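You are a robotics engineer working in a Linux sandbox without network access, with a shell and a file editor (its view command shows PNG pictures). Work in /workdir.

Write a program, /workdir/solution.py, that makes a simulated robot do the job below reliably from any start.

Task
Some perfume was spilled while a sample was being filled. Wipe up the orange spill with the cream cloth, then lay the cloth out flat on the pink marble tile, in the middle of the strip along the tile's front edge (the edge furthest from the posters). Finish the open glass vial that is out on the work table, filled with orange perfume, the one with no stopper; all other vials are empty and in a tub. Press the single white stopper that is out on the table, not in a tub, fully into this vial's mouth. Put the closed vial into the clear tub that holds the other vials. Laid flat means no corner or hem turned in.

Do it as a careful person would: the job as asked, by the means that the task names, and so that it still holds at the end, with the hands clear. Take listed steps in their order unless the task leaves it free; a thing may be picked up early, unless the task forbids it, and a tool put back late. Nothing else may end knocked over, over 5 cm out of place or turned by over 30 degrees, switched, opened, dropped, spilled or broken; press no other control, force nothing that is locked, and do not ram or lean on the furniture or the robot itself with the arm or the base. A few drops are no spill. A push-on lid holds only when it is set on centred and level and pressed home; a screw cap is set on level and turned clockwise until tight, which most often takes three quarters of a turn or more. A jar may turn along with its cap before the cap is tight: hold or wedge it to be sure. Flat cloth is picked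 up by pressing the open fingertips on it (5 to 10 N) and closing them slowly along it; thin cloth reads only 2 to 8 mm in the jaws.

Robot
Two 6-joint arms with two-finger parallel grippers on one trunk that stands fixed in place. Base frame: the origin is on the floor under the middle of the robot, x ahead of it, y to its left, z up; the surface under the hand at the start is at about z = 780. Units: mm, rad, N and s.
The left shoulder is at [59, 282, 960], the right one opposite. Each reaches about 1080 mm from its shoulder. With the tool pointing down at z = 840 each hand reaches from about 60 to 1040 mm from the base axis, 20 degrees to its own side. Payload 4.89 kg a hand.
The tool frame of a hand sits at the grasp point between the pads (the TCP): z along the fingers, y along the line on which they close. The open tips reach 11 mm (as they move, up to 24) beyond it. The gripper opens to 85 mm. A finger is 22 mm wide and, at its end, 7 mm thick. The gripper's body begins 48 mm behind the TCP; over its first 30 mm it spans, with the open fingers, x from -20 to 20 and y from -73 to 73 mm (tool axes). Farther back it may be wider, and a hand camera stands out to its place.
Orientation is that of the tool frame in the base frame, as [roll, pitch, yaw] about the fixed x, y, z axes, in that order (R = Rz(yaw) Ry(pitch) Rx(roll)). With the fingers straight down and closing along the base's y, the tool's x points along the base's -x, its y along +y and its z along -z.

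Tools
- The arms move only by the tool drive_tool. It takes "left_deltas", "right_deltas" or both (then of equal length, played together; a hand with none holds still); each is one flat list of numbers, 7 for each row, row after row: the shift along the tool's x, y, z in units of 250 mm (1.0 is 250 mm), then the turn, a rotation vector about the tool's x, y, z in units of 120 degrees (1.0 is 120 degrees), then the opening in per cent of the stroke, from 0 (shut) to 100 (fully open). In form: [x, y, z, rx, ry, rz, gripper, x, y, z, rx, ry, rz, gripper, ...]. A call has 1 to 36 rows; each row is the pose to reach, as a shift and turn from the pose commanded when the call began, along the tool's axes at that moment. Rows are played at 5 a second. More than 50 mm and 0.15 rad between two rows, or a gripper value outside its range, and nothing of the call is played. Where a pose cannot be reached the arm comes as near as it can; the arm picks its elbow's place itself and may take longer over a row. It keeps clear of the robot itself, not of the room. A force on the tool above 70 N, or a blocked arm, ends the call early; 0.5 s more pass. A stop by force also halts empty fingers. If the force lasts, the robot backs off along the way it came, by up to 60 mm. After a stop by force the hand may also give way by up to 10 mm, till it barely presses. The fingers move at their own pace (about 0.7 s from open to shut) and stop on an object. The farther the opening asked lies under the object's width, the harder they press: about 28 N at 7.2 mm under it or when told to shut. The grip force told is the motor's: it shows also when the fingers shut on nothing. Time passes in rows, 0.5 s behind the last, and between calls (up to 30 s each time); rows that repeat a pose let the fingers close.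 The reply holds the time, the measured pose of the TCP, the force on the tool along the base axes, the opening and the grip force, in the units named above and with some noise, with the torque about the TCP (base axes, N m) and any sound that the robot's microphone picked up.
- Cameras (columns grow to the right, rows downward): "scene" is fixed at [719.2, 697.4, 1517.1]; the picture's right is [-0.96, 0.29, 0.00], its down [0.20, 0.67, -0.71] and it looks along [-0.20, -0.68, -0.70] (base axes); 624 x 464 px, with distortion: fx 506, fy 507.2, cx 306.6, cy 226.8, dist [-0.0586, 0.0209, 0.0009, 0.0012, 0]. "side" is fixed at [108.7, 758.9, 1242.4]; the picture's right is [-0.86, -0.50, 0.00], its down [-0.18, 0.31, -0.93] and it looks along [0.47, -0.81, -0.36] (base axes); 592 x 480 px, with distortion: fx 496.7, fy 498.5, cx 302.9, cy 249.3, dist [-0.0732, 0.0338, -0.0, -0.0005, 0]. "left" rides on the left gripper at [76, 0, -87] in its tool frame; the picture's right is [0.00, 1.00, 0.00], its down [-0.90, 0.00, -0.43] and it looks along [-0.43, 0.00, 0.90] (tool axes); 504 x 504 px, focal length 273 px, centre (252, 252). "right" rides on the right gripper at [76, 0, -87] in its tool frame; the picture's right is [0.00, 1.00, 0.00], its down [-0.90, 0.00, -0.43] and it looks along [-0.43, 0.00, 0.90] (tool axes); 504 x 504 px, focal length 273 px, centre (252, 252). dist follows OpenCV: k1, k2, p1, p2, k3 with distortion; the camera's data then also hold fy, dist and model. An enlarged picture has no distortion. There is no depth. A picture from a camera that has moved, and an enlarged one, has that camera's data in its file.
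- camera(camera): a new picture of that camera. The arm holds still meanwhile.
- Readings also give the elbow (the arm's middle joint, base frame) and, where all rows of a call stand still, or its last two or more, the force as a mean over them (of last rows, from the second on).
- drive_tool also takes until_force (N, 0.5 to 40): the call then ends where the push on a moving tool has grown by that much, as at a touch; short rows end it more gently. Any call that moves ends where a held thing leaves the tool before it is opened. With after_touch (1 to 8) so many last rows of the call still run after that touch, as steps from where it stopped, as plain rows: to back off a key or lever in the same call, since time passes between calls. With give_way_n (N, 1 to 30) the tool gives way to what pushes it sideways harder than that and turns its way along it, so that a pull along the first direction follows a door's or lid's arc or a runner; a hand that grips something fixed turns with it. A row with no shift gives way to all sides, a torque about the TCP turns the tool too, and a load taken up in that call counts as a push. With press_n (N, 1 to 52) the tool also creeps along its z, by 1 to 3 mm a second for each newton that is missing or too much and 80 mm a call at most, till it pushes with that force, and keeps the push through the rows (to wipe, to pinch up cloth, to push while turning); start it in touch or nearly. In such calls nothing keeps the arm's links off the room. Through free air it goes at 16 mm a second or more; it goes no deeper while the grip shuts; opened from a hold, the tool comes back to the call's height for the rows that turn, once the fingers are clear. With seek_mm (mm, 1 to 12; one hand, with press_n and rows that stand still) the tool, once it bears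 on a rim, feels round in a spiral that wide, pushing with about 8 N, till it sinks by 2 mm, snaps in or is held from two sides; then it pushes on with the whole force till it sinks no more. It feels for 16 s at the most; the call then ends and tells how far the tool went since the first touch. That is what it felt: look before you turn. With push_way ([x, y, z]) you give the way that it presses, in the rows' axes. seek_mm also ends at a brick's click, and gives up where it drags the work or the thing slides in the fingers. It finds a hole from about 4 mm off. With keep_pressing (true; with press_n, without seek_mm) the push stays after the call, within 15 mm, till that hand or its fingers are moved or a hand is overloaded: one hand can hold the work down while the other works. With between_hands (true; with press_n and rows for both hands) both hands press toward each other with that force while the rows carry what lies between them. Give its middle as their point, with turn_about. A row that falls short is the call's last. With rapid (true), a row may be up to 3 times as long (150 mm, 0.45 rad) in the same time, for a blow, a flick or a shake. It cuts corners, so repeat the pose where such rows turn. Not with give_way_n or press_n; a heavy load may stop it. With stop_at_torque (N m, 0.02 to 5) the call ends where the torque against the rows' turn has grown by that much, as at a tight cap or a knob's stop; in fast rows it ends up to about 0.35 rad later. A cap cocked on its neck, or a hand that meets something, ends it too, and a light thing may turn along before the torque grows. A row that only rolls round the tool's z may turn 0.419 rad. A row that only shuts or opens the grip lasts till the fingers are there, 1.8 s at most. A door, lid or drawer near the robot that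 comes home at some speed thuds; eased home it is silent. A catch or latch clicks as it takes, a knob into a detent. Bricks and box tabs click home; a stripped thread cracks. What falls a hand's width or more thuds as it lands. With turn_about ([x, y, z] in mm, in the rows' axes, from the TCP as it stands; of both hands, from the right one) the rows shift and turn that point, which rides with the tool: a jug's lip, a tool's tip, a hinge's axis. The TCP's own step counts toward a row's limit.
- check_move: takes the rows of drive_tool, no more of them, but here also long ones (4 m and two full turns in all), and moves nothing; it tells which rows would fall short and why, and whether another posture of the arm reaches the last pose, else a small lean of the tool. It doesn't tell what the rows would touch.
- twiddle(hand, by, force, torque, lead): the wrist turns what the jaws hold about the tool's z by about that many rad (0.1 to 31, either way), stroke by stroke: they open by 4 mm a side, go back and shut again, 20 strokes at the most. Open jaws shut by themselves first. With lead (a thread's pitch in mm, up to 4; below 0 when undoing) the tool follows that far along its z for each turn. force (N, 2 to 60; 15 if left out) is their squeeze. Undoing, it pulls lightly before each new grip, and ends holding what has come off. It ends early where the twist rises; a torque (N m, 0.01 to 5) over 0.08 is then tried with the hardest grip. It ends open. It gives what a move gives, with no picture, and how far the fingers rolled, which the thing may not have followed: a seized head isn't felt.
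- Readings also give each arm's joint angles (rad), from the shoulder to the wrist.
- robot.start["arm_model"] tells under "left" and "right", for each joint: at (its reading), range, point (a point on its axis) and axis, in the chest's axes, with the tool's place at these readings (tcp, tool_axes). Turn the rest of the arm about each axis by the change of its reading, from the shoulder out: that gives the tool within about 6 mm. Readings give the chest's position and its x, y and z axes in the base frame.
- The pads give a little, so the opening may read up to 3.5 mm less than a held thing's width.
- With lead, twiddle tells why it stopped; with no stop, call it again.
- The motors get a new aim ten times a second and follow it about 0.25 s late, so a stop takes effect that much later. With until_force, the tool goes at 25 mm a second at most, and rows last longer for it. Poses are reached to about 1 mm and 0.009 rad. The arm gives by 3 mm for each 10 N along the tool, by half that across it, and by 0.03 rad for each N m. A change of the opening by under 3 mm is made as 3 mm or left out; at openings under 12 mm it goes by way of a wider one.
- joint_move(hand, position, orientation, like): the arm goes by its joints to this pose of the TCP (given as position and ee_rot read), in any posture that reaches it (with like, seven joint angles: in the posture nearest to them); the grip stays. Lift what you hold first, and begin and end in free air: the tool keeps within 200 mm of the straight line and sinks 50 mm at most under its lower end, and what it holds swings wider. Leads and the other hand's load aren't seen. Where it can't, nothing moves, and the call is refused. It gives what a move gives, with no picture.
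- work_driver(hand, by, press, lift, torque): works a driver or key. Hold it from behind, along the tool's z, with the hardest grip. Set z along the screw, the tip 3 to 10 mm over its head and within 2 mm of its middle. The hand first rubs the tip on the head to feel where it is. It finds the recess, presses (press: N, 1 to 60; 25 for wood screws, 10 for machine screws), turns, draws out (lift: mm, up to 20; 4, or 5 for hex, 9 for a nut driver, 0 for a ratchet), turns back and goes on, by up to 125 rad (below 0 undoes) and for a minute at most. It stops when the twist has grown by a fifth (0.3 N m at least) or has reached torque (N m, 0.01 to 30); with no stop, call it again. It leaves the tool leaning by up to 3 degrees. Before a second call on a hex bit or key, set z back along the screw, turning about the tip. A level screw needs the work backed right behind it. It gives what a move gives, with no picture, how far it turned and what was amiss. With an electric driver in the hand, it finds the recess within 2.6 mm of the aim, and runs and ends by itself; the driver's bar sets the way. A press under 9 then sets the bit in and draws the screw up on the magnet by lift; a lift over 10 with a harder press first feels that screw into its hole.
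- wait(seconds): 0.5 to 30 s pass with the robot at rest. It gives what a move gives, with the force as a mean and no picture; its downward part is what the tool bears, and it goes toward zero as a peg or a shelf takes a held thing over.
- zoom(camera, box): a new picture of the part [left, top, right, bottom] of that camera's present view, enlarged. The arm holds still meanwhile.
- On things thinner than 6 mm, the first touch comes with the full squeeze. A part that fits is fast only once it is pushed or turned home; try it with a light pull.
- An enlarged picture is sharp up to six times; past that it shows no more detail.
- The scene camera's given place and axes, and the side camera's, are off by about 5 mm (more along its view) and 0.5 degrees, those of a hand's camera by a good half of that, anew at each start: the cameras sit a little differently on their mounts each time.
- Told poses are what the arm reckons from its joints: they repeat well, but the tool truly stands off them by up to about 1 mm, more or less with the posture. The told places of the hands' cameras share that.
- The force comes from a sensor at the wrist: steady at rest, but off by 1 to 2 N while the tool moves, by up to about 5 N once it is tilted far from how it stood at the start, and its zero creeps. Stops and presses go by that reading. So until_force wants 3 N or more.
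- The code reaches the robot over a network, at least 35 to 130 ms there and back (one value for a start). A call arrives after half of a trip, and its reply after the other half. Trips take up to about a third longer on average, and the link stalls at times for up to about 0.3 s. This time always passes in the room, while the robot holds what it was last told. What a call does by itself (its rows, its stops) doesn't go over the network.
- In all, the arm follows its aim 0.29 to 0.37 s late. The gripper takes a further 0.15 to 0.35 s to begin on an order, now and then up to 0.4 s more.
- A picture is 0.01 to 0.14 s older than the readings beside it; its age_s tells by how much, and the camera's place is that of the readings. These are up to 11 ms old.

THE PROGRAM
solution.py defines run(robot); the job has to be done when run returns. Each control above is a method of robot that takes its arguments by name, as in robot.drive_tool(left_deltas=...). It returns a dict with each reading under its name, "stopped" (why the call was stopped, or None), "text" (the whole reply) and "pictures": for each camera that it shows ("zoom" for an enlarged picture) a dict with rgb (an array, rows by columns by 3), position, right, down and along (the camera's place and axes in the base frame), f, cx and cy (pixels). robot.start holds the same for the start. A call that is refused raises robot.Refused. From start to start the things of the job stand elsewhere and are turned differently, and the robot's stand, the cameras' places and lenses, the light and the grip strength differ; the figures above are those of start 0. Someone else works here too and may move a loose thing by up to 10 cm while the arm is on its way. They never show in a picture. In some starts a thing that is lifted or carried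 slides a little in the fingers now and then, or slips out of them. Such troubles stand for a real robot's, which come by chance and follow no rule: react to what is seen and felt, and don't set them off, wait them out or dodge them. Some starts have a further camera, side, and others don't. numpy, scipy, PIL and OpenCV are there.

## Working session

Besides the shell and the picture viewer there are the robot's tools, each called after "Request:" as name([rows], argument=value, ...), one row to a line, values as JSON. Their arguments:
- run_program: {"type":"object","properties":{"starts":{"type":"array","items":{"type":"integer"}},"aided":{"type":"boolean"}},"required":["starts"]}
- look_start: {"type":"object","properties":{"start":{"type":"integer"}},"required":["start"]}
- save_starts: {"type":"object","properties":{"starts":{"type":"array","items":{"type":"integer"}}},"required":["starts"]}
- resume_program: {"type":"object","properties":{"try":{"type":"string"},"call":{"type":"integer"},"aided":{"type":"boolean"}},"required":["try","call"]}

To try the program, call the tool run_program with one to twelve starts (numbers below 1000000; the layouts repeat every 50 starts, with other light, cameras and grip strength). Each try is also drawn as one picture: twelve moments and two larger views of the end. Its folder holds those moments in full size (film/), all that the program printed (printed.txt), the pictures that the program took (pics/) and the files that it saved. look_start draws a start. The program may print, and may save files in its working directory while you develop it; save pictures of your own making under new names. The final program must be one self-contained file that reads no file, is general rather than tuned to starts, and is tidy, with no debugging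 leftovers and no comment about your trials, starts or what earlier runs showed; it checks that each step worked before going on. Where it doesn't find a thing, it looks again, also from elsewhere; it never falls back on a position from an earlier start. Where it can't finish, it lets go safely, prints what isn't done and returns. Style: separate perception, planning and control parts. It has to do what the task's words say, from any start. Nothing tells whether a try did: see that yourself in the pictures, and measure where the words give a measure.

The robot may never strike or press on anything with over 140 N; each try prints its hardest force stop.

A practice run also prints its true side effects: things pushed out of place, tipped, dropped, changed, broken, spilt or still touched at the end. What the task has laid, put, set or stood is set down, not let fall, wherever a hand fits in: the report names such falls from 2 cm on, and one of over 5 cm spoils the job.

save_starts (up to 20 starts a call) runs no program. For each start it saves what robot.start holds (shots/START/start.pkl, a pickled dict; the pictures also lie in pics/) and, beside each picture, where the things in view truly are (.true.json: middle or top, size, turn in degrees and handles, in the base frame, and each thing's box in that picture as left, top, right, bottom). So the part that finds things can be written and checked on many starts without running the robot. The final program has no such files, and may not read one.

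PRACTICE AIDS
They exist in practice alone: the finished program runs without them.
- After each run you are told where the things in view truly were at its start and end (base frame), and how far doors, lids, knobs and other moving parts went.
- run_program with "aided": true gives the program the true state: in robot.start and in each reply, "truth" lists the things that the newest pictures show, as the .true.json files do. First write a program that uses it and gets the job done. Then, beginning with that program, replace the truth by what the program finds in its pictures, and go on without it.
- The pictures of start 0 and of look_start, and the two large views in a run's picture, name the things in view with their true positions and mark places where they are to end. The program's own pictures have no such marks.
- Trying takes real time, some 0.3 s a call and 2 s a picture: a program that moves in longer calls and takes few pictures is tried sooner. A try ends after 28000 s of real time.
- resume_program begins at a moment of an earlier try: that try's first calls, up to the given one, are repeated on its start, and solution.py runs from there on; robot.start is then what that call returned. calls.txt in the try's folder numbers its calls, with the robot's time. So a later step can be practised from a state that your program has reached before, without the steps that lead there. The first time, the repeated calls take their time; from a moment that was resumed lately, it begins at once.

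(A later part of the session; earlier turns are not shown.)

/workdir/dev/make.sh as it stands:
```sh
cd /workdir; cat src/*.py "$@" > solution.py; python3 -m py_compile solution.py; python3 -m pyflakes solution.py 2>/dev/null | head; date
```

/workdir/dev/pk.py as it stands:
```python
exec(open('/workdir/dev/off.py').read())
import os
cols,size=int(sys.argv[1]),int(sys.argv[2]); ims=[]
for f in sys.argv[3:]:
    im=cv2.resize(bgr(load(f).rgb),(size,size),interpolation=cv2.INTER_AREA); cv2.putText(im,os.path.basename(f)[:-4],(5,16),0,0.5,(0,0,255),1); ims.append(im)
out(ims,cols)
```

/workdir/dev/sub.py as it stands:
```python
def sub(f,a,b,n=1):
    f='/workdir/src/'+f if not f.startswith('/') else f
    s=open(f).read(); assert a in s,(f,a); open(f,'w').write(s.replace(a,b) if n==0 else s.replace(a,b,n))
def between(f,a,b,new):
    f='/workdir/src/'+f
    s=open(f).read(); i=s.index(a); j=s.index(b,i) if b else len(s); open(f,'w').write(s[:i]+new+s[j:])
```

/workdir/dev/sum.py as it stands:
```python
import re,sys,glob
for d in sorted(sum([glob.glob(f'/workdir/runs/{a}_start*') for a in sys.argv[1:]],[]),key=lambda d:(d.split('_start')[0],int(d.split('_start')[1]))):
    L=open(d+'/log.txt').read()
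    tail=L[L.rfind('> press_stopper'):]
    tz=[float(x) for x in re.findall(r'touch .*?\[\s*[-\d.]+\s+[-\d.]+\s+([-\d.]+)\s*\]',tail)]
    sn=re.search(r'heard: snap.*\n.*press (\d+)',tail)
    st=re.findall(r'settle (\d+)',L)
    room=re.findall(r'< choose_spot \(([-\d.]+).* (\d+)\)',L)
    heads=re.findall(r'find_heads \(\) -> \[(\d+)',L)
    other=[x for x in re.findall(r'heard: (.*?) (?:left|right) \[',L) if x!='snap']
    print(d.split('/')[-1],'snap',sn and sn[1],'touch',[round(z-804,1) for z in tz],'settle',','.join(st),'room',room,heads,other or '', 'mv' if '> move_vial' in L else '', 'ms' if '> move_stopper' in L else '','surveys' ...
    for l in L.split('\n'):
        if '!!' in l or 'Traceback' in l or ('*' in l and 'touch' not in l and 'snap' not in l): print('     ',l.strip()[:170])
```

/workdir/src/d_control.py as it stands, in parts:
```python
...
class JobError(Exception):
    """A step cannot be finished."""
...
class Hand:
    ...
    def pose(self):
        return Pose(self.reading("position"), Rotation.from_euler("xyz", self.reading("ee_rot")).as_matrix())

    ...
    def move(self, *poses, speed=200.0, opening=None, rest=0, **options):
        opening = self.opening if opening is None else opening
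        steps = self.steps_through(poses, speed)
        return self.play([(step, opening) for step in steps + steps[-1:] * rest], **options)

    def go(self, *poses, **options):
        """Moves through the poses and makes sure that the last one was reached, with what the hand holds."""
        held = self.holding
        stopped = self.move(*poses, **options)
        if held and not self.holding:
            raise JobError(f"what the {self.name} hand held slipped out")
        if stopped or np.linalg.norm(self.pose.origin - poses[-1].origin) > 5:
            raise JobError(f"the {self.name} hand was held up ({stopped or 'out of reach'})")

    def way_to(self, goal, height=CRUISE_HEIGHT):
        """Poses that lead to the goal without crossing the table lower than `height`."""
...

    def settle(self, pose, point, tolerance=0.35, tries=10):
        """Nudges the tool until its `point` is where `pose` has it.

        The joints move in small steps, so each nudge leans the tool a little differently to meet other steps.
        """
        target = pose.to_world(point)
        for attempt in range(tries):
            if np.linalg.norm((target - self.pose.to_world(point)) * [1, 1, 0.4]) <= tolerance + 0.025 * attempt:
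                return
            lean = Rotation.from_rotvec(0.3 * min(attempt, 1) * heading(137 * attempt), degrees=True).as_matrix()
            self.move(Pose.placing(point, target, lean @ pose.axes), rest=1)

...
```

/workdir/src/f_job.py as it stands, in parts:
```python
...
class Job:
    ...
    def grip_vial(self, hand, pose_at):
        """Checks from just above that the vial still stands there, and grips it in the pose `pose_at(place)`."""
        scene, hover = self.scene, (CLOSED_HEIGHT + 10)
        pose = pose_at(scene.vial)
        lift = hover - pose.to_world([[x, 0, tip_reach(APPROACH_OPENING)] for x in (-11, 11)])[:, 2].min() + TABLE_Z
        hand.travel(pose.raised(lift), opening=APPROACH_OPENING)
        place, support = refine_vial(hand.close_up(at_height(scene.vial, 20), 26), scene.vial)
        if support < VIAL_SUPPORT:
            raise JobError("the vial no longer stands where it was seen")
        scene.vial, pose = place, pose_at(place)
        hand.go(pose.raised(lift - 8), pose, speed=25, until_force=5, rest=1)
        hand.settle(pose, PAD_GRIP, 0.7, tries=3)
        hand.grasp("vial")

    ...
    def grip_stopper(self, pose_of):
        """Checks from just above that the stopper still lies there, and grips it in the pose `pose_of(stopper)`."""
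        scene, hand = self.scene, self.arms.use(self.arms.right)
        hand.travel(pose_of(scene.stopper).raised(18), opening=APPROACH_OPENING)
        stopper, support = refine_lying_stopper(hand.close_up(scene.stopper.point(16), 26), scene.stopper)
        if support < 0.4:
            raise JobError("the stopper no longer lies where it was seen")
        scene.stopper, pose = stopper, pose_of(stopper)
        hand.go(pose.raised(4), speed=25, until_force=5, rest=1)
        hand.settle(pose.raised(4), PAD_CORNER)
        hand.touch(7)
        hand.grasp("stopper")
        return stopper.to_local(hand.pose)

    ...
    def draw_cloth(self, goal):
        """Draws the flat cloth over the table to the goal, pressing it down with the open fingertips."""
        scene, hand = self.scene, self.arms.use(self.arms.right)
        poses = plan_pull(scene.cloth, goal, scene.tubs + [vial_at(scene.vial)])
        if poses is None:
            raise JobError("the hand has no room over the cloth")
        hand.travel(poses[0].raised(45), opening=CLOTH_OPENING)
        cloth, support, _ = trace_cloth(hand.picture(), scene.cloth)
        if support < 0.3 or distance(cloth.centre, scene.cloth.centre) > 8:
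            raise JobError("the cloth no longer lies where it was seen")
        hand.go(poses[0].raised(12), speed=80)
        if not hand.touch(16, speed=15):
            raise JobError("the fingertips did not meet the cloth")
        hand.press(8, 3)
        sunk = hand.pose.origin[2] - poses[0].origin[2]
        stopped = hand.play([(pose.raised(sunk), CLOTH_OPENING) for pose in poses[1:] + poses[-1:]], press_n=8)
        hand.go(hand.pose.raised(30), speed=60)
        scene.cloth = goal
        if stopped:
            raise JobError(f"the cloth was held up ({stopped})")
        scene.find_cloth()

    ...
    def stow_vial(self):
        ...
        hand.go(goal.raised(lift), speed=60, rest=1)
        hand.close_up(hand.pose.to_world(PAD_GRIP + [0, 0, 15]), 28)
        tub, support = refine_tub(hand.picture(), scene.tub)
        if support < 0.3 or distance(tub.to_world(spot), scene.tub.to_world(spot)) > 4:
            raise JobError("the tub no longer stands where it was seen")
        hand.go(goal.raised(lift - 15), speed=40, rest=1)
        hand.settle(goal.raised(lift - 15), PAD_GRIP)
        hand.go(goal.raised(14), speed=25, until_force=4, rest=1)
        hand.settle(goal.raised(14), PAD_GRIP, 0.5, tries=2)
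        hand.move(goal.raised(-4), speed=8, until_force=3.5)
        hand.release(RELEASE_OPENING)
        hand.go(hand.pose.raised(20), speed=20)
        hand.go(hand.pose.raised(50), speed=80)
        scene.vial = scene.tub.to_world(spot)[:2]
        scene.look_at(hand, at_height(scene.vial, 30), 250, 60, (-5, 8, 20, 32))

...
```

```bash
cd /workdir; sed -n '/> take_stopper/,/> measure/p' runs/016_start4/log.txt | cut -c1-170 | head -14; echo; sed -n '/> wipe/,/> close_vial/p' runs/016_start13/log.txt | grep -v 'settle\|is_open' | cut -c1-150; grep -h 'settle 10' runs/016*/log.txt
```

```text
 119.5 > take_stopper
 128.0     refine_lying_stopper (V24) -> (S([526.3  -54.99 786.48],[-0.94  0.29 -0.15]) 0.60)
 128.0 > grip_stopper
 132.1     refine_lying_stopper (V25) -> (S([526.67 -54.9  786.48],[-0.94  0.3  -0.15]) 0.40)
 132.1 !! grip_stopper the stopper no longer lies where it was seen
 135.4 > close_vial
 144.1     refine_vial (V26) -> ([332.4   68.76] 0.40)
 144.1     is_open (V26) -> True
 144.1 > set_stopper
 144.1 > stance_for_stopper
 144.1 < stance_for_stopper ([3] T([203.2  123.43 936.43]))
 144.1 > take_stopper
 152.5     refine_lying_stopper (V27) -> (S([526.21 -54.8  786.48],[-0.94  0.29 -0.15]) 0.56)
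 152.5 > grip_stopper

  66.6 > wipe
  71.0     trace_cloth (V15) -> (P(806.2,14.5,75.1) 0.74 1.53)
  71.0     find_puddles () -> ([1040])
  74.1     find_puddles () -> ([2973])
  74.1 > clear_way
  74.1 > move_vial
  82.7     refine_vial (V17) -> ([599.04 -36.12] 0.41)
  82.7 > grip_vial
  87.1     refine_vial (V18) -> ([598.99 -36.29] 0.44)
  93.8     grasp vial 12.20 16.70 T([598.7 -36.4 815.7])
  93.8 > carry_low
 114.3     refine_vial (V19) -> ([ 680.81 -114.93] 0.45)
 114.3 > draw_cloth
 117.8     trace_cloth (V20) -> (P(805.7,16.0,76.2) 0.66 -0.45)
 121.2     * stopped in row 6 (right hand): touch  right [766.9  18.2 800.8] [-0.3  1.   2.3] w 60.50
 122.6     press 8 tip [767.08  18.32 781.26] [-1.3  0.   8.2]
 133.4     trace_cloth (V21) -> (P(478.9,-3.0,90.2) 0.59 1.93)
 133.4 > draw_cloth
 136.2     trace_cloth (V22) -> (P(478.3,-3.1,89.8) 0.53 0.51)
 139.6     * stopped in row 6 (right hand): touch  right [518.7  -2.2 800.9] [-0.4 -0.3  1.5] w 60.50
 141.0     press 8 tip [518.86  -1.99 781.46] [-1.8 -0.8  7.2]
 147.4 !! draw_cloth the right hand was held up (out of reach)
 150.7 > wipe
 153.4     trace_cloth (V23) -> (P(479.6,-3.7,92.9) 0.07 2.45)
 153.4 > survey
 178.6     refine_tub (V25) -> (P(765.0,231.7,82.1) 0.74)
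 178.6     refine_tub (V26) -> (P(766.2,231.8,82.3) 0.58)
 178.6     refine_tub (V28) -> (P(852.1,-225.1,105.2) 0.61)
 178.6     refine_tub (V29) -> (P(851.7,-221.4,104.8) 0.43)
 178.6     refine_tub (V25) -> (P(677.3,125.0,89.0) 0.18)
 178.6     find_tubs () -> (P(765.0,231.7,82.1) P(852.1,-225.1,105.2))
 192.2     trace_cloth (V30) -> (P(678.8,-0.8,90.3) 0.66 1.48)
 192.2 > clear_way
 192.2 > draw_cloth
 194.8     trace_cloth (V31) -> (P(678.6,4.4,93.7) 0.61 0.90)
 198.3     * stopped in row 6 (right hand): touch  right [639.   -1.2 801. ] [-0.4  0.8  1.8] w 60.50
 199.7     press 8 tip [638.96  -0.99 781.36] [-2.1  0.2  8.4]
 208.4     trace_cloth (V32) -> (P(479.4,-1.6,90.5) 0.55 1.51)
 208.4 > draw_cloth
 211.3     trace_cloth (V33) -> (P(478.6,-1.5,90.5) 0.50 0.51)
 214.7     * stopped in row 6 (right hand): touch  right [519.5  -1.  800.7] [-0.5  0.3  1.2] w 60.50
 216.0     press 8 tip [519.64  -0.79 781.26] [-1.6 -0.6  7.3]
 222.5 !! draw_cloth the right hand was held up (out of reach)
 225.7 > wipe
 228.7     trace_cloth (V34) -> (P(478.6,-2.1,92.4) 0.07 3.42)
 228.7 > survey
 254.1     refine_tub (V39) -> (P(851.9,-225.6,105.3) 0.61)
 254.1     refine_tub (V40) -> (P(851.4,-221.9,105.2) 0.45)
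 254.1     refine_tub (V36) -> (P(765.3,231.6,82.1) 0.75)
 254.1     refine_tub (V37) -> (P(765.9,231.6,82.2) 0.60)
 254.1     refine_tub (V36) -> (P(676.2,125.3,86.9) 0.18)
 254.1     refine_tub (V39) -> (P(690.7,-29.9,87.3) 0.18)
 254.1     refine_tub (V35) -> (P(298.9,286.6,86.4) 0.23)
 254.1     find_tubs () -> (P(851.9,-225.6,105.3) P(765.3,231.6,82.1))
 267.4     trace_cloth (V41) -> (P(678.5,0.1,90.4) 0.70 1.47)
 267.4 > clear_way
 267.4 > draw_cloth
 270.0     trace_cloth (V42) -> (P(678.5,5.5,93.7) 0.63 0.68)
 273.4     * stopped in row 6 (right hand): touch  right [638.8  -0.  801.1] [0.  0.2 1.8] w 60.50
 274.7     press 8 tip [638.68   0.03 781.46] [-1.8  0.   6.2]
 283.4     trace_cloth (V43) -> (P(480.1,-0.9,89.9) 0.57 1.52)
 283.4 > draw_cloth
 286.0     trace_cloth (V44) -> (P(479.3,-1.2,89.9) 0.52 0.51)
 289.4     * stopped in row 6 (right hand): touch  right [519.9  -0.9 800.7] [-0.1  0.8  1.6] w 60.50
 290.7     press 8 tip [520.08  -0.81 781.36] [-1.8  0.7  6.8]
 299.8     trace_cloth (V45) -> (P(678.7,-0.8,89.8) 0.67 1.11)
 302.3     find_puddles () -> ()
 302.3 > lay_cloth
 304.8     trace_cloth (V47) -> (P(678.8,-0.7,89.9) 0.69 1.47)
 304.8 > close_vial
 237.1     settle 10 [ 0.1  -0.98 -0.36]
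 162.4     settle 10 [ 0.6  -0.19 -0.16]
 140.5     settle 10 [-0.55  0.13 -0.21]
 169.5     settle 10 [-0.31 -0.43 -0.47]
```

```bash
cd /workdir; python3 dev/pk.py 4 340 $(for s in 3 8 14; do ls runs/016_start$s/v*.pkl | tail -5 | sed 4d; done)
```

```text
(no output)
```

View /workdir/view/m.jpg

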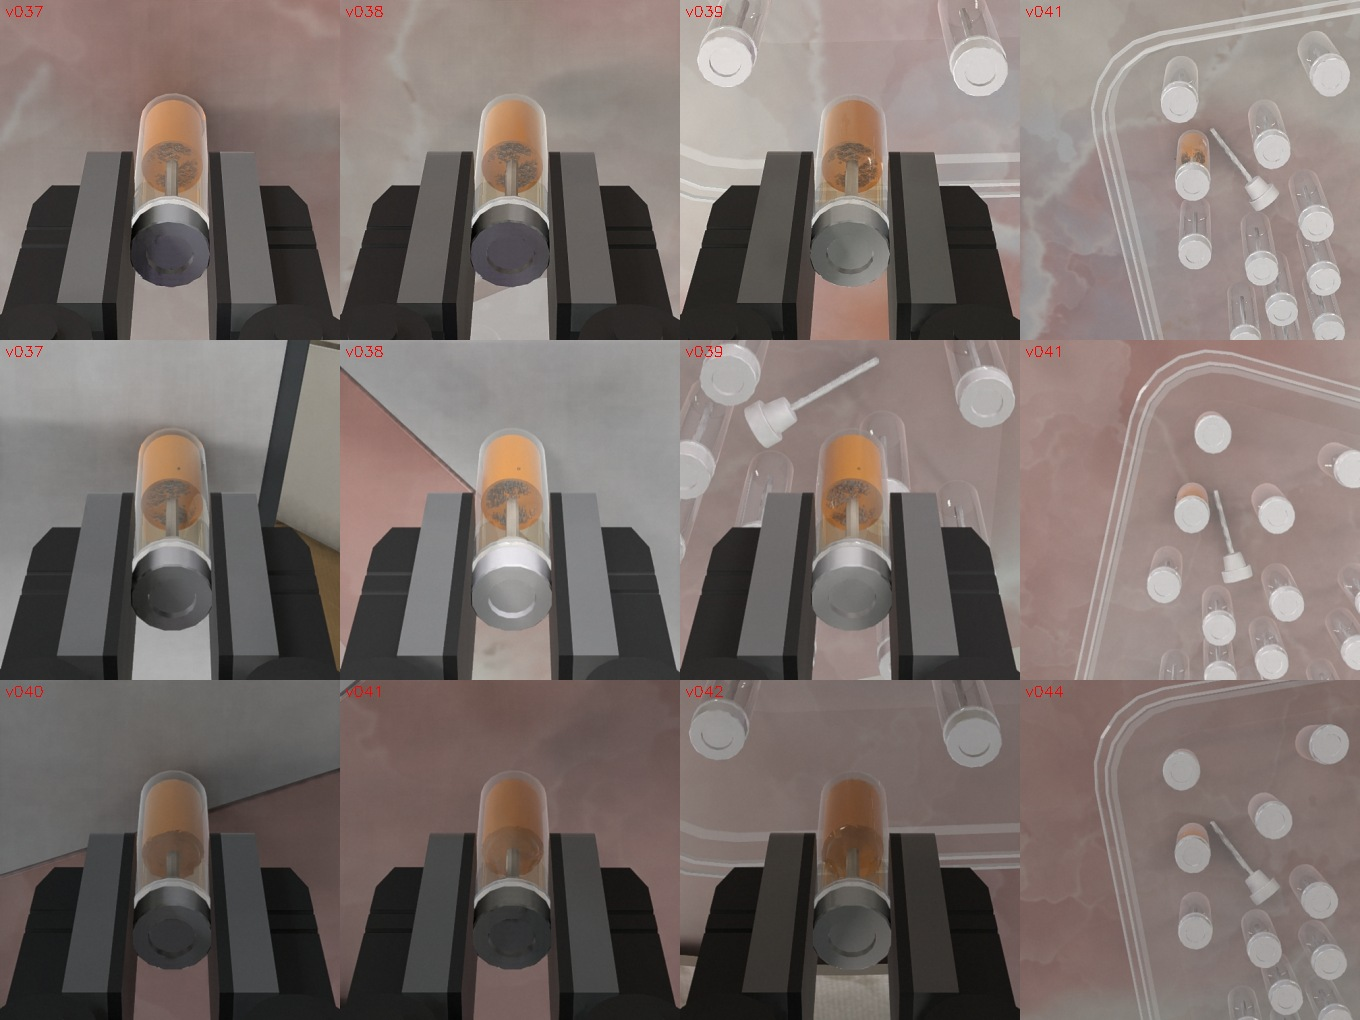

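```bash
cd /workdir; python3 - <<'E'
exec(open('dev/sub.py').read())
sub('d_control.py','''        stopped = self.move(*poses, **options)
        if held and not self.holding:
            raise JobError(f"what the {self.name} hand held slipped out")
        if stopped or np.linalg.norm(self.pose.origin - poses[-1].origin) > 5:
''','''        stopped = self.move(*poses, **options)
        if not stopped and np.linalg.norm(self.pose.origin - poses[-1].origin) > 4:
            stopped = self.move(poses[-1], **{**options, "rest": 1})
        if held and not self.holding:
            raise JobError(f"what the {self.name} hand held slipped out")
        if stopped or np.linalg.norm(self.pose.origin - poses[-1].origin) > 5:
''')
sub('d_control.py','tolerance=0.35, tries=10)','tolerance=0.35, tries=16)')
sub('d_control.py','tolerance + 0.025 * attempt','tolerance + 0.035 * attempt')
sub('f_job.py','''        if support < 0.4:
            raise JobError("the stopper no''','''        if support < 0.3:
            raise JobError("the stopper no''')
sub('f_job.py','scene.cloth.centre) > 8:','scene.cloth.centre) > 12:')
sub('f_job.py','0.7, tries=3)','0.6)')
sub('f_job.py','0.5, tries=2)','0.6, tries=3)')
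E
bash dev/make.sh dev/log.py
```

```text
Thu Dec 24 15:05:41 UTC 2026
```

Request:
run_program(starts=[17,18,19,20,1021,2022,3023,4024,55025,66026,777027,888028])

```text
start 17: the program ran to its end; ended at 261 s after 171 calls; force stops 0; side effects: none; picture: runs/017_start17/film.png
truly, at the start (base frame, mm): cleaning cloth middle [854.0, 15.0, 784.0], its own corners [[801.0, 91.0, 785.0], [773.0, -26.0, 783.0], [906.0, -60.0, 784.0], [933.0, 54.0, 786.0]], 98% lying open; pink tile front edge top [730.0, 0.0, 780.0], turned -90.0 degrees; glass vial middle [388.0, 130.0, 798.0], turned -145.0 degrees; vial tub top [834.0, 227.0, 782.0], turned 172.0 degrees; vial stopper middle [797.0, 241.0, 804.0], turned -171.0 degrees; vial stopper middle [808.0, 293.0, 804.0], turned 52.0 degrees; vial stopper middle [610.0, -99.0, 783.0], turned 54.0 degrees; vial stopper middle [805.0, 198.0, 804.0], turned -70.0 degrees; vial stopper middle [795.0, 170.0, 804.0], turned 179.0 degrees; vial stopper middle [818.0, 227.0, 804.0], turned 152.0 degrees; vial stopper middle [821.0, 208.0, 804.0], turned 41.0 degrees; glass vial middle [808.0, 293.0, 800.0], turned 52.0 degrees; vial stopper middle [833.0, 270.0, 804.0], turned -23.0 degrees; vial stopper middle [819.0, 185.0, 804.0], turned -107.0 degrees; glass vial middle [795.0, 170.0, 800.0], turned 179.0 degrees; vial stopper middle [841.0, 239.0, 804.0], turned -97.0 degrees
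truly, at the end (base frame, mm): cleaning cloth middle [729.0, 1.0, 782.0], its own corners [[658.0, 63.0, 785.0], [661.0, -59.0, 783.0], [798.0, -60.0, 784.0], [795.0, 60.0, 787.0]], 100% lying open; pink tile front edge top [730.0, 0.0, 780.0], turned -90.0 degrees; glass vial middle [854.0, 262.0, 800.0], turned -131.0 degrees; vial tub top [834.0, 227.0, 782.0], turned 172.0 degrees

start 18: the program ran to its end; ended at 272 s after 181 calls; force stops 0; side effects: none; picture: runs/017_start18/film.png
truly, at the start (base frame, mm): cleaning cloth middle [804.0, 15.0, 784.0], its own corners [[751.0, 91.0, 785.0], [723.0, -26.0, 783.0], [856.0, -60.0, 784.0], [883.0, 54.0, 786.0]], 98% lying open; pink tile front edge top [680.0, 0.0, 780.0], turned -90.0 degrees; glass vial middle [417.0, 115.0, 798.0], turned 77.0 degrees; vial tub top [768.0, 225.0, 782.0], turned -93.0 degrees; vial stopper middle [706.0, 242.0, 804.0], turned -177.0 degrees; vial stopper middle [722.0, 264.0, 804.0], turned 109.0 degrees; vial stopper middle [704.0, 194.0, 804.0], turned 146.0 degrees; vial stopper middle [726.0, 220.0, 804.0], turned 72.0 degrees; vial stopper middle [749.0, 261.0, 804.0], turned 35.0 degrees; vial stopper middle [755.0, 231.0, 804.0], turned -2.0 degrees; glass vial middle [722.0, 264.0, 800.0], turned 109.0 degrees; glass vial middle [704.0, 194.0, 800.0], turned 146.0 degrees; vial stopper middle [768.0, 261.0, 804.0], turned -39.0 degrees; glass vial middle [726.0, 220.0, 800.0], turned 72.0 degrees; vial stopper middle [757.0, 187.0, 804.0], turned -76.0 degrees; vial stopper middle [769.0, 209.0, 804.0], turned -113.0 degrees
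truly, at the end (base frame, mm): cleaning cloth middle [677.0, 1.0, 782.0], its own corners [[606.0, 64.0, 785.0], [609.0, -59.0, 783.0], [746.0, -60.0, 784.0], [743.0, 61.0, 787.0]], 100% lying open; pink tile front edge top [680.0, 0.0, 780.0], turned -90.0 degrees; glass vial middle [732.0, 192.0, 800.0], turned -171.0 degrees; vial tub top [768.0, 225.0, 782.0], turned -93.0 degrees

start 19: the program ran to its end; ended at 301 s after 190 calls; force stops 0; side effects: none; picture: runs/017_start19/film.png
truly, at the start (base frame, mm): cleaning cloth middle [804.0, 15.0, 784.0], its own corners [[751.0, 91.0, 785.0], [723.0, -26.0, 783.0], [856.0, -60.0, 784.0], [883.0, 54.0, 786.0]], 98% lying open; pink tile front edge top [680.0, 0.0, 780.0], turned -90.0 degrees; glass vial middle [673.0, 33.0, 798.0], turned -18.0 degrees; vial tub top [814.0, 179.0, 782.0], turned 71.0 degrees; vial stopper middle [765.0, 228.0, 804.0], turned 78.0 degrees; vial stopper middle [752.0, 189.0, 804.0], turned 115.0 degrees; vial stopper middle [776.0, 201.0, 804.0], turned 152.0 degrees; vial stopper middle [791.0, 213.0, 804.0], turned -171.0 degrees; glass vial middle [765.0, 228.0, 800.0], turned 78.0 degrees; vial stopper middle [762.0, 159.0, 804.0], turned -134.0 degrees; vial stopper middle [781.0, 183.0, 804.0], turned -97.0 degrees; glass vial middle [752.0, 189.0, 800.0], turned 115.0 degrees; vial stopper middle [798.0, 195.0, 804.0], turned -60.0 degrees; glass vial middle [776.0, 201.0, 800.0], turned 152.0 degrees; vial stopper middle [782.0, 152.0, 804.0], turned -23.0 degrees; glass vial middle [791.0, 213.0, 800.0], turned -171.0 degrees
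truly, at the end (base frame, mm): cleaning cloth middle [677.0, -1.0, 782.0], its own corners [[606.0, 61.0, 785.0], [610.0, -62.0, 783.0], [747.0, -61.0, 784.0], [743.0, 60.0, 787.0]], 100% lying open; pink tile front edge top [680.0, 0.0, 780.0], turned -90.0 degrees; glass vial middle [845.0, 153.0, 800.0], turned 63.0 degrees; vial tub top [814.0, 179.0, 782.0], turned 71.0 degrees

start 20: the program ran to its end; ended at 259 s after 188 calls; force stops 0; side effects: vial tipped; picture: runs/017_start20/film.png
truly, at the start (base frame, mm): cleaning cloth middle [854.0, 15.0, 784.0], its own corners [[801.0, 91.0, 785.0], [773.0, -26.0, 783.0], [906.0, -60.0, 784.0], [933.0, 54.0, 786.0]], 98% lying open; pink tile front edge top [730.0, 0.0, 780.0], turned -90.0 degrees; glass vial middle [729.0, -93.0, 798.0], turned -37.0 degrees; vial tub top [960.0, 227.0, 782.0], turned 61.0 degrees; vial stopper middle [610.0, -99.0, 783.0], turned 54.0 degrees; vial stopper middle [844.0, -221.0, 794.0], turned -130.0 degrees; vial stopper middle [845.0, -214.0, 785.0], turned -127.0 degrees; vial stopper middle [844.0, -216.0, 789.0], turned -145.0 degrees; vial stopper middle [850.0, -212.0, 788.0], turned -173.0 degrees; vial stopper middle [845.0, -225.0, 788.0], turned -4.0 degrees; vial stopper middle [856.0, -256.0, 788.0], turned -111.0 degrees; vial stopper middle [863.0, -212.0, 788.0], turned -118.0 degrees; vial stopper middle [865.0, -239.0, 798.0], turned -152.0 degrees; vial stopper middle [855.0, -204.0, 794.0], turned -103.0 degrees; vial stopper middle [853.0, -250.0, 785.0], turned -36.0 degrees; vial stopper middle [852.0, -220.0, 791.0], turned -58.0 degrees
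truly, at the end (base frame, mm): cleaning cloth middle [729.0, 0.0, 783.0], its own corners [[659.0, 63.0, 785.0], [660.0, -60.0, 783.0], [797.0, -62.0, 784.0], [796.0, 58.0, 787.0]], 100% lying open; pink tile front edge top [730.0, 0.0, 780.0], turned -90.0 degrees; glass vial middle [1017.0, 242.0, 800.0], turned -40.0 degrees; vial tub top [961.0, 230.0, 782.0], turned 61.0 degrees

start 1021: the program ran to its end; ended at 234 s after 159 calls; force stops 0; side effects: none; picture: runs/017_start1021/film.png
truly, at the start (base frame, mm): cleaning cloth middle [854.0, 65.0, 784.0], its own corners [[801.0, 141.0, 785.0], [773.0, 24.0, 783.0], [906.0, -10.0, 784.0], [933.0, 104.0, 786.0]], 98% lying open; pink tile front edge top [730.0, 50.0, 780.0], turned -90.0 degrees; glass vial middle [623.0, 324.0, 798.0], turned -27.0 degrees; vial tub top [938.0, 288.0, 782.0], turned 68.0 degrees; vial stopper middle [610.0, -49.0, 783.0], turned 54.0 degrees; vial stopper middle [844.0, -171.0, 794.0], turned -130.0 degrees; vial stopper middle [844.0, -166.0, 789.0], turned -145.0 degrees; vial stopper middle [845.0, -164.0, 785.0], turned -127.0 degrees; vial stopper middle [845.0, -175.0, 788.0], turned -4.0 degrees; vial stopper middle [856.0, -206.0, 788.0], turned -111.0 degrees; vial stopper middle [865.0, -189.0, 798.0], turned -152.0 degrees; vial stopper middle [855.0, -181.0, 787.0], turned -123.0 degrees; vial stopper middle [853.0, -200.0, 785.0], turned -36.0 degrees; vial stopper middle [868.0, -212.0, 789.0], turned -92.0 degrees; vial stopper middle [850.0, -162.0, 788.0], turned -173.0 degrees; vial stopper middle [865.0, -223.0, 785.0], turned -85.0 degrees
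truly, at the end (base frame, mm): cleaning cloth middle [730.0, 50.0, 782.0], its own corners [[658.0, 112.0, 785.0], [662.0, -11.0, 783.0], [799.0, -11.0, 784.0], [795.0, 110.0, 787.0]], 100% lying open; pink tile front edge top [730.0, 50.0, 780.0], turned -90.0 degrees; glass vial middle [623.0, 324.0, 798.0], turned -27.0 degrees; vial tub top [938.0, 288.0, 782.0], turned 68.0 degrees
Not done: close the vial (there is no stopper in the vial).
Not done: put the vial into the tub (the vial is still open).

start 2022: the program ran to its end; ended at 312 s after 196 calls; force stops 0; side effects: none; picture: runs/017_start2022/film.png
truly, at the start (base frame, mm): cleaning cloth middle [804.0, 15.0, 784.0], its own corners [[751.0, 91.0, 785.0], [723.0, -26.0, 783.0], [856.0, -60.0, 784.0], [883.0, 54.0, 786.0]], 98% lying open; pink tile front edge top [680.0, 0.0, 780.0], turned -90.0 degrees; glass vial middle [625.0, 31.0, 798.0], turned -2.0 degrees; vial tub top [861.0, 220.0, 782.0], turned 38.0 degrees; vial stopper middle [560.0, -99.0, 783.0], turned 54.0 degrees; vial stopper middle [807.0, 233.0, 804.0], turned -167.0 degrees; vial stopper middle [794.0, -221.0, 794.0], turned -130.0 degrees; vial stopper middle [794.0, -216.0, 789.0], turned -145.0 degrees; vial stopper middle [806.0, -256.0, 788.0], turned -111.0 degrees; vial stopper middle [820.0, 216.0, 804.0], turned -56.0 degrees; vial stopper middle [795.0, -225.0, 788.0], turned -4.0 degrees; vial stopper middle [818.0, -262.0, 789.0], turned -92.0 degrees; vial stopper middle [815.0, 263.0, 804.0], turned 82.0 degrees; vial stopper middle [795.0, -214.0, 785.0], turned -127.0 degrees; vial stopper middle [815.0, -239.0, 798.0], turned -152.0 degrees; vial stopper middle [803.0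, -250.0, 785.0], turned -36.0 degrees
truly, at the end (base frame, mm): cleaning cloth middle [677.0, -1.0, 783.0], its own corners [[607.0, 63.0, 785.0], [608.0, -60.0, 783.0], [745.0, -62.0, 784.0], [744.0, 58.0, 787.0]], 100% lying open; pink tile front edge top [680.0, 0.0, 780.0], turned -90.0 degrees; glass vial middle [910.0, 212.0, 800.0], turned 48.0 degrees; vial tub top [861.0, 220.0, 782.0], turned 38.0 degrees

start 3023: the program ran to its end; ended at 311 s after 190 calls; force stops 0; side effects: none; picture: runs/017_start3023/film.png
truly, at the start (base frame, mm): cleaning cloth middle [804.0, 15.0, 784.0], its own corners [[751.0, 91.0, 785.0], [723.0, -26.0, 783.0], [856.0, -60.0, 784.0], [883.0, 54.0, 786.0]], 98% lying open; pink tile front edge top [680.0, 0.0, 780.0], turned -90.0 degrees; glass vial middle [700.0, 45.0, 798.0], turned 45.0 degrees; vial tub top [729.0, 212.0, 782.0], turned -62.0 degrees; vial stopper middle [670.0, 222.0, 804.0], turned 140.0 degrees; vial stopper middle [667.0, 194.0, 804.0], turned -146.0 degrees; vial stopper middle [694.0, 233.0, 804.0], turned 66.0 degrees; vial stopper middle [695.0, 186.0, 804.0], turned 103.0 degrees; vial stopper middle [711.0, 243.0, 804.0], turned -8.0 degrees; vial stopper middle [715.0, 211.0, 804.0], turned 29.0 degrees; vial stopper middle [691.0, 152.0, 804.0], turned 177.0 degrees; glass vial middle [670.0, 222.0, 800.0], turned 140.0 degrees; glass vial middle [667.0, 194.0, 800.0], turned -146.0 degrees; vial stopper middle [732.0, 253.0, 804.0], turned -156.0 degrees; vial stopper middle [735.0, 222.0, 804.0], turned -119.0 degrees; glass vial middle [694.0, 233.0, 800.0], turned 66.0 degrees
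truly, at the end (base frame, mm): cleaning cloth middle [678.0, 1.0, 783.0], its own corners [[607.0, 64.0, 785.0], [609.0, -58.0, 783.0], [747.0, -60.0, 784.0], [745.0, 60.0, 787.0]], 100% lying open; pink tile front edge top [680.0, 0.0, 780.0], turned -90.0 degrees; glass vial middle [713.0, 166.0, 800.0], turned 4.0 degrees; vial tub top [729.0, 212.0, 782.0], turned -62.0 degrees

start 4024: the program ran to its end; ended at 312 s after 189 calls; force stops 0; side effects: none; picture: runs/017_start4024/film.png
truly, at the start (base frame, mm): cleaning cloth middle [804.0, 15.0, 784.0], its own corners [[751.0, 91.0, 785.0], [723.0, -26.0, 783.0], [856.0, -60.0, 784.0], [883.0, 54.0, 786.0]], 98% lying open; pink tile front edge top [680.0, 0.0, 780.0], turned -90.0 degrees; glass vial middle [689.0, -13.0, 798.0], turned -136.0 degrees; vial tub top [759.0, 207.0, 782.0], turned 157.0 degrees; vial stopper middle [560.0, -99.0, 783.0], turned 54.0 degrees; vial stopper middle [706.0, 162.0, 804.0], turned 164.0 degrees; vial stopper middle [727.0, 230.0, 804.0], turned 174.0 degrees; vial stopper middle [723.0, 187.0, 804.0], turned -85.0 degrees; vial stopper middle [744.0, 211.0, 804.0], turned 137.0 degrees; vial stopper middle [734.0, 171.0, 804.0], turned -122.0 degrees; glass vial middle [706.0, 162.0, 800.0], turned 164.0 degrees; vial stopper middle [742.0, 192.0, 804.0], turned 26.0 degrees; glass vial middle [727.0, 230.0, 800.0], turned 174.0 degrees; vial stopper middle [751.0, 278.0, 804.0], turned 36.0 degrees; glass vial middle [723.0, 187.0, 800.0], turned -85.0 degrees; vial stopper middle [753.0, 174.0, 804.0], turned -11.0 degrees
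truly, at the end (base frame, mm): cleaning cloth middle [677.0, -1.0, 782.0], its own corners [[606.0, 62.0, 785.0], [609.0, -61.0, 784.0], [746.0, -62.0, 784.0], [744.0, 59.0, 787.0]], 100% lying open; pink tile front edge top [680.0, 0.0, 780.0], turned -90.0 degrees; glass vial middle [786.0, 236.0, 800.0], turned -143.0 degrees; vial tub top [759.0, 207.0, 782.0], turned 157.0 degrees

start 55025: the program ran to its end; ended at 292 s after 189 calls; force stops 0; side effects: none; picture: runs/017_start55025/film.png
truly, at the start (base frame, mm): cleaning cloth middle [754.0, -35.0, 784.0], its own corners [[701.0, 41.0, 785.0], [673.0, -76.0, 783.0], [806.0, -110.0, 784.0], [833.0, 4.0, 786.0]], 98% lying open; pink tile front edge top [630.0, -50.0, 780.0], turned -90.0 degrees; glass vial middle [541.0, -25.0, 798.0], turned -3.0 degrees; vial tub top [695.0, 149.0, 782.0], turned 41.0 degrees; vial stopper middle [640.0, 158.0, 804.0], turned -164.0 degrees; vial stopper middle [646.0, 189.0, 804.0], turned 85.0 degrees; vial stopper middle [654.0, 142.0, 804.0], turned -53.0 degrees; vial stopper middle [668.0, 169.0, 804.0], turned -127.0 degrees; vial stopper middle [673.0, 187.0, 804.0], turned 122.0 degrees; vial stopper middle [677.0, 216.0, 804.0], turned 48.0 degrees; vial stopper middle [669.0, 124.0, 804.0], turned 95.0 degrees; glass vial middle [640.0, 158.0, 800.0], turned -164.0 degrees; glass vial middle [646.0, 189.0, 800.0], turned 85.0 degrees; vial stopper middle [684.0, 152.0, 804.0], turned -16.0 degrees; vial stopper middle [689.0, 171.0, 804.0], turned -90.0 degrees; vial stopper middle [692.0, 190.0, 804.0], turned 159.0 degrees
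truly, at the end (base frame, mm): cleaning cloth middle [628.0, -51.0, 782.0], its own corners [[556.0, 11.0, 785.0], [560.0, -112.0, 783.0], [697.0, -111.0, 784.0], [694.0, 9.0, 787.0]], 100% lying open; pink tile front edge top [630.0, -50.0, 780.0], turned -90.0 degrees; glass vial middle [745.0, 145.0, 800.0], turned 63.0 degrees; vial tub top [695.0, 149.0, 782.0], turned 41.0 degrees

start 66026: the program ran to its end; ended at 275 s after 179 calls; force stops 0; side effects: none; picture: runs/017_start66026/film.png
truly, at the start (base frame, mm): cleaning cloth middle [854.0, 15.0, 784.0], its own corners [[801.0, 91.0, 785.0], [773.0, -26.0, 783.0], [906.0, -60.0, 784.0], [933.0, 54.0, 786.0]], 98% lying open; pink tile front edge top [730.0, 0.0, 780.0], turned -90.0 degrees; glass vial middle [517.0, 123.0, 798.0], turned -157.0 degrees; vial tub top [869.0, 222.0, 782.0], turned -165.0 degrees; vial stopper middle [820.0, 273.0, 804.0], turned 74.0 degrees; vial stopper middle [830.0, 221.0, 804.0], turned -148.0 degrees; glass vial middle [820.0, 273.0, 800.0], turned 74.0 degrees; vial stopper middle [852.0, 261.0, 804.0], turned 0.0 degrees; glass vial middle [830.0, 221.0, 800.0], turned -148.0 degrees; vial stopper middle [854.0, 216.0, 804.0], turned 175.0 degrees; vial stopper middle [866.0, 286.0, 804.0], turned 111.0 degrees; vial stopper middle [853.0, 184.0, 804.0], turned -47.0 degrees; glass vial middle [852.0, 261.0, 800.0], turned 0.0 degrees; vial stopper middle [871.0, 236.0, 804.0], turned -74.0 degrees; vial stopper middle [864.0, 199.0, 804.0], turned 64.0 degrees; glass vial middle [854.0, 216.0, 800.0], turned 175.0 degrees
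truly, at the end (base frame, mm): cleaning cloth middle [728.0, 2.0, 783.0], its own corners [[657.0, 64.0, 785.0], [659.0, -58.0, 783.0], [796.0, -59.0, 784.0], [794.0, 61.0, 787.0]], 100% lying open; pink tile front edge top [730.0, 0.0, 780.0], turned -90.0 degrees; glass vial middle [826.0, 246.0, 800.0], turned -123.0 degrees; vial tub top [869.0, 222.0, 782.0], turned -165.0 degrees

start 777027: the program ran to its end; ended at 286 s after 182 calls; force stops 0; side effects: none; picture: runs/017_start777027/film.png
truly, at the start (base frame, mm): cleaning cloth middle [804.0, -35.0, 784.0], its own corners [[751.0, 41.0, 785.0], [723.0, -76.0, 783.0], [856.0, -110.0, 784.0], [883.0, 4.0, 786.0]], 98% lying open; pink tile front edge top [680.0, -50.0, 780.0], turned -90.0 degrees; glass vial middle [581.0, -57.0, 798.0], turned 106.0 degrees; vial tub top [775.0, 176.0, 782.0], turned 139.0 degrees; vial stopper middle [752.0, 208.0, 804.0], turned 156.0 degrees; vial stopper middle [789.0, 246.0, 804.0], turned 19.0 degrees; vial stopper middle [735.0, 168.0, 804.0], turned -103.0 degrees; vial stopper middle [762.0, 185.0, 804.0], turned 119.0 degrees; vial stopper middle [711.0, 149.0, 804.0], turned 146.0 degrees; vial stopper middle [754.0, 167.0, 804.0], turned 8.0 degrees; glass vial middle [752.0, 208.0, 800.0], turned 156.0 degrees; vial stopper middle [797.0, 212.0, 804.0], turned -56.0 degrees; vial stopper middle [740.0, 149.0, 804.0], turned -140.0 degrees; vial stopper middle [788.0, 182.0, 804.0], turned -130.0 degrees; vial stopper middle [774.0, 164.0, 804.0], turned 82.0 degrees; glass vial middle [789.0, 246.0, 800.0], turned 19.0 degrees
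truly, at the end (base frame, mm): cleaning cloth middle [679.0, -49.0, 782.0], its own corners [[608.0, 13.0, 785.0], [611.0, -109.0, 783.0], [748.0, -110.0, 784.0], [746.0, 10.0, 787.0]], 100% lying open; pink tile front edge top [680.0, -50.0, 780.0], turned -90.0 degrees; glass vial middle [809.0, 196.0, 800.0], turned 79.0 degrees; vial tub top [775.0, 176.0, 782.0], turned 139.0 degrees

start 888028: the program ran to its end; ended at 268 s after 170 calls; force stops 0; side effects: none; picture: runs/017_start888028/film.png
truly, at the start (base frame, mm): cleaning cloth middle [804.0, -35.0, 784.0], its own corners [[751.0, 41.0, 785.0], [723.0, -76.0, 783.0], [856.0, -110.0, 784.0], [883.0, 4.0, 786.0]], 98% lying open; pink tile front edge top [680.0, -50.0, 780.0], turned -90.0 degrees; glass vial middle [360.0, -2.0, 798.0], turned 176.0 degrees; vial tub top [745.0, 166.0, 782.0], turned -61.0 degrees; vial stopper middle [683.0, 147.0, 804.0], turned -145.0 degrees; vial stopper middle [686.0, 175.0, 804.0], turned 141.0 degrees; vial stopper middle [710.0, 187.0, 804.0], turned 67.0 degrees; vial stopper middle [711.0, 139.0, 804.0], turned 104.0 degrees; glass vial middle [683.0, 147.0, 800.0], turned -145.0 degrees; vial stopper middle [707.0, 105.0, 804.0], turned 178.0 degrees; glass vial middle [686.0, 175.0, 800.0], turned 141.0 degrees; vial stopper middle [726.0, 197.0, 804.0], turned -7.0 degrees; vial stopper middle [731.0, 164.0, 804.0], turned 30.0 degrees; glass vial middle [710.0, 187.0, 800.0], turned 67.0 degrees; glass vial middle [711.0, 139.0, 800.0], turned 104.0 degrees; glass vial middle [707.0, 105.0, 800.0], turned 178.0 degrees
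truly, at the end (base frame, mm): cleaning cloth middle [680.0, -50.0, 783.0], its own corners [[609.0, 13.0, 785.0], [612.0, -110.0, 783.0], [749.0, -111.0, 784.0], [746.0, 9.0, 787.0]], 100% lying open; pink tile front edge top [680.0, -50.0, 780.0], turned -90.0 degrees; glass vial middle [732.0, 119.0, 800.0], turned 143.0 degrees; vial tub top [745.0, 166.0, 782.0], turned -61.0 degrees
```

```bash
cd /workdir; python3 dev/sum.py 017 | cut -c1-150 | uniq | head -30; sed -n '/> stow_vial/,$p' runs/017_start20/log.txt | cut -c1-150;  sed -n '/> close_vial/,$p' runs/017_start1021/log.txt | cut -c1-150 | head -8; python3 dev/pk.py 4 340 $(ls runs/017_start20/v*.pkl | tail -10 | sed '4d;6d;7d') runs/017_start1021/v023.pkl
```

```text
017_start17 snap 18 touch [41.7, 40.4, 28.3] settle 0,5,3,0,6,0 room [('3.59', '0')] ['18']    surveys 1 draws 2
017_start18 snap 18 touch [41.0, 39.6, 28.2] settle 1,5,7,0,8,1 room [('4.06', '0')] ['18']    surveys 1 draws 2
017_start19 snap 18 touch [41.6, 40.2, 28.0] settle 3,2,8,0,0,0,0 room [('3.81', '0')] ['18']  mv  surveys 1 draws 2
017_start20 snap 18 touch [40.6, 39.4, 27.2] settle 2,0,0,0,4,3 room [('2.59', '34')] ['18']    surveys 1 draws 2
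017_start1021 snap None touch [] settle 0,9,6,1,0 room [] []    surveys 1 draws 2
      134.0 !! press_stopper there is no stopper in the vial
      160.1 !! press_stopper there is no stopper in the vial
      182.9 !! press_stopper there is no stopper in the vial
      200.4 !! press_stopper there is no stopper in the vial
      216.6 !! press_stopper there is no stopper in the vial
      219.7 !! stow_vial the vial is still open
      221.5 !! stow_vial the vial is still open
      223.3 !! stow_vial the vial is still open
      225.3 !! stow_vial the vial is still open
      227.1 !! stow_vial the vial is still open
017_start2022 snap 18 touch [41.3, 40.2, 28.1] settle 0,4,8,0,2,4,0 room [('4.04', '0')] ['18']  mv  surveys 1 draws 2
017_start3023 snap 18 touch [41.8, 40.4, 28.7] settle 2,4,3,3,0,0,2 room [('4.24', '0')] ['18']  mv  surveys 1 draws 2
017_start4024 snap 18 touch [41.5, 40.3, 28.1] settle 0,2,7,3,0,0,0 room [('3.49', '0')] ['18']  mv  surveys 1 draws 2
017_start55025 snap 18 touch [41.2, 40.3, 28.8] settle 0,3,1,4,0,5,0 room [('4.32', '0')] ['18']  mv  surveys 1 draws 2
017_start66026 snap 18 touch [41.2, 40.2, 27.5] settle 0,4,9,0,4,0 room [('4.06', '0')] ['18']    surveys 1 draws 2
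017_start777027 snap 18 touch [41.8, 40.4, 28.3] settle 0,4,4,2,0,0,0 room [('3.84', '0')] ['18']  mv  surveys 1 draws 2
017_start888028 snap 18 touch [41.5, 40.2, 28.2] settle 0,7,3,1,1,1 room [('4.39', '0')] ['18'] ['pop']   surveys 1 draws 2
      241.7     * None heard: pop left [639.1  88.7 843.7] [-0.3 -0.5 -0.4] w 11.30
 168.2 > stow_vial
 180.0     refine_tub (V32) -> (P(959.7,226.6,61.5) 0.85)
 183.0     refine_tub (V33) -> (P(959.9,226.9,61.5) 0.85)
 187.2     refine_tub (V34) -> (P(959.7,226.6,61.5) 0.88)
 187.2     find_heads () -> [18]
 196.5     refine_vial (V35) -> ([728.31 -91.49] 0.41)
 196.5     is_open (V35) -> False
 201.0 > choose_spot
 201.0 < choose_spot (2.59 [ 32. -42.] [3] 34)
 201.0 > grip_vial
 214.7     refine_vial (V36) -> ([729.8  -93.19] 0.47)
 217.2     settle 0 [ 0.12 -0.02  0.12]
 219.8     grasp vial 12.10 15.70 T([721.1 -88.2 827.7])
 231.8     refine_tub (V40) -> (P(958.9,227.2,61.4) 0.84)
 237.7     settle 4 [-0.33  0.31  0.21]
 243.4     settle 3 [ 0.39 -0.11  0.05]
 246.1     * stopped in row 11 (left hand): touch  left [1001.9  238.2  831.2] [-0.7  0.9  1. ] w 12.10
 258.8 end, cpu 27.15
 115.7 > close_vial
 123.9     refine_vial (V23) -> ([623.43 325.84] 0.31)
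 123.9     is_open (V23) -> False
 123.9 > press_stopper
 126.8     refine_vial (V24) -> ([623.1  325.65] 0.30)
 130.5     settle 0 [-0.   -0.03  0.44]
 134.0 !! press_stopper there is no stopper in the vial
 137.0 > close_vial
```

View /workdir/view/m.jpg

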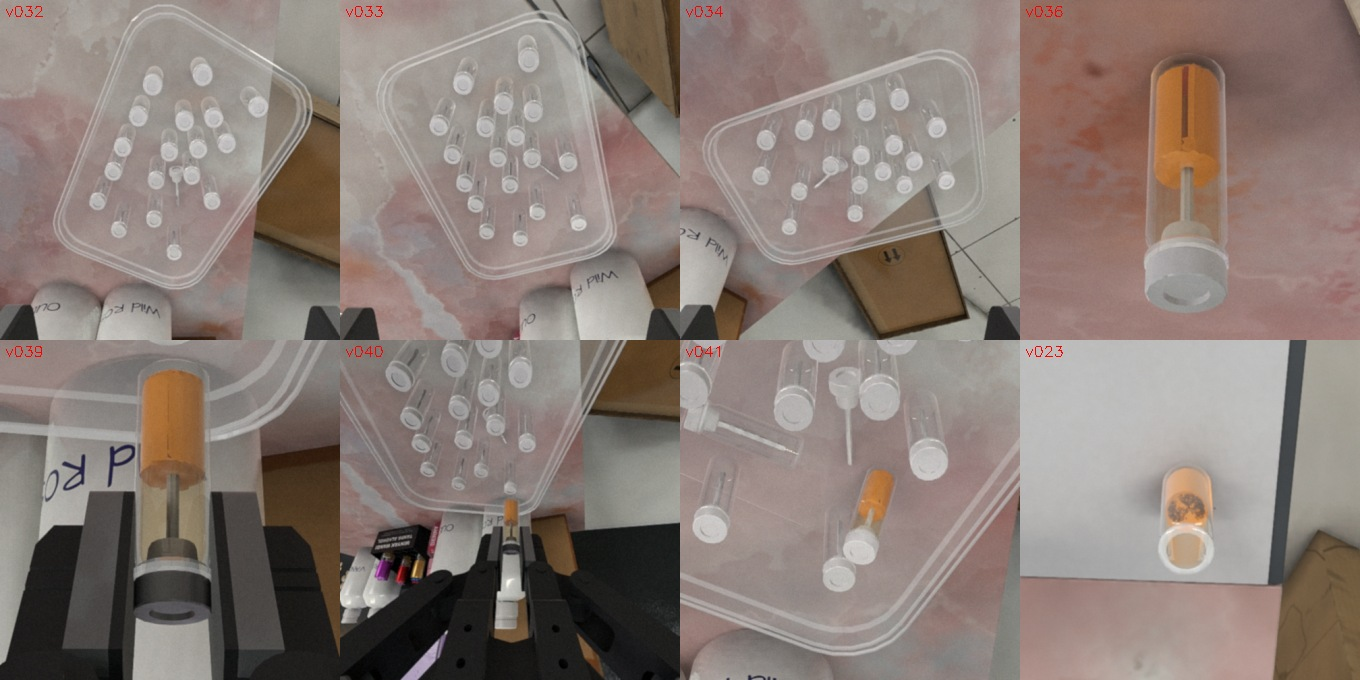

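```bash
cd /workdir; sed -n '/> choose_spot/,$p' runs/017_start888028/log.txt | cut -c1-150; tail -22 runs/017_start888028/calls.txt | tr '\n' ';'; python3 dev/pk.py 4 340 $(ls runs/017_start888028/v*.pkl | tail -5 | sed '4d')
```

```text
 224.2 > choose_spot
 224.2 < choose_spot (4.39 [-35.  35.] [3] 0)
 224.2 > grip_vial
 229.0     refine_vial (V36) -> ([359.84  -2.54] 0.39)
 232.3     settle 1 [-0.37 -0.42  0.44]
 234.9     grasp vial 12.10 15.60 T([360.   -2.1 830.4])
 241.7     * None heard: pop left [639.1  88.7 843.7] [-0.3 -0.5 -0.4] w 11.30
 246.2     refine_tub (V40) -> (P(745.1,165.6,118.9) 0.93)
 248.8     settle 1 [0.08 0.06 0.44]
 252.3     settle 1 [-0.28  0.35 -0.06]
 255.3     * stopped in row 12 (left hand): touch  left [732.9 118.5 832.2] [0.3 0.1 0.8] w 11.30
 267.7 end, cpu 22.44
149 234.9 s drive_tool;150 235.0 s zoom;151 236.0 s drive_tool;152 241.7 s drive_tool;153 241.9 s zoom;154 243.6 s drive_tool;155 246.2 s drive_tool;156 246.3 s zoom;157 246.3 s camera;158 247.7 s drive_tool;159 248.8 s drive_tool;160 251.2 s drive_tool;161 252.3 s drive_tool;162 255.3 s drive_tool;163 257.1 s drive_tool;164 258.8 s drive_tool;165 260.2 s drive_tool;166 260.3 s check_move;167 263.1 s drive_tool;168 263.2 s zoom;169 264.0 s drive_tool;170 267.7 s drive_tool;
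```

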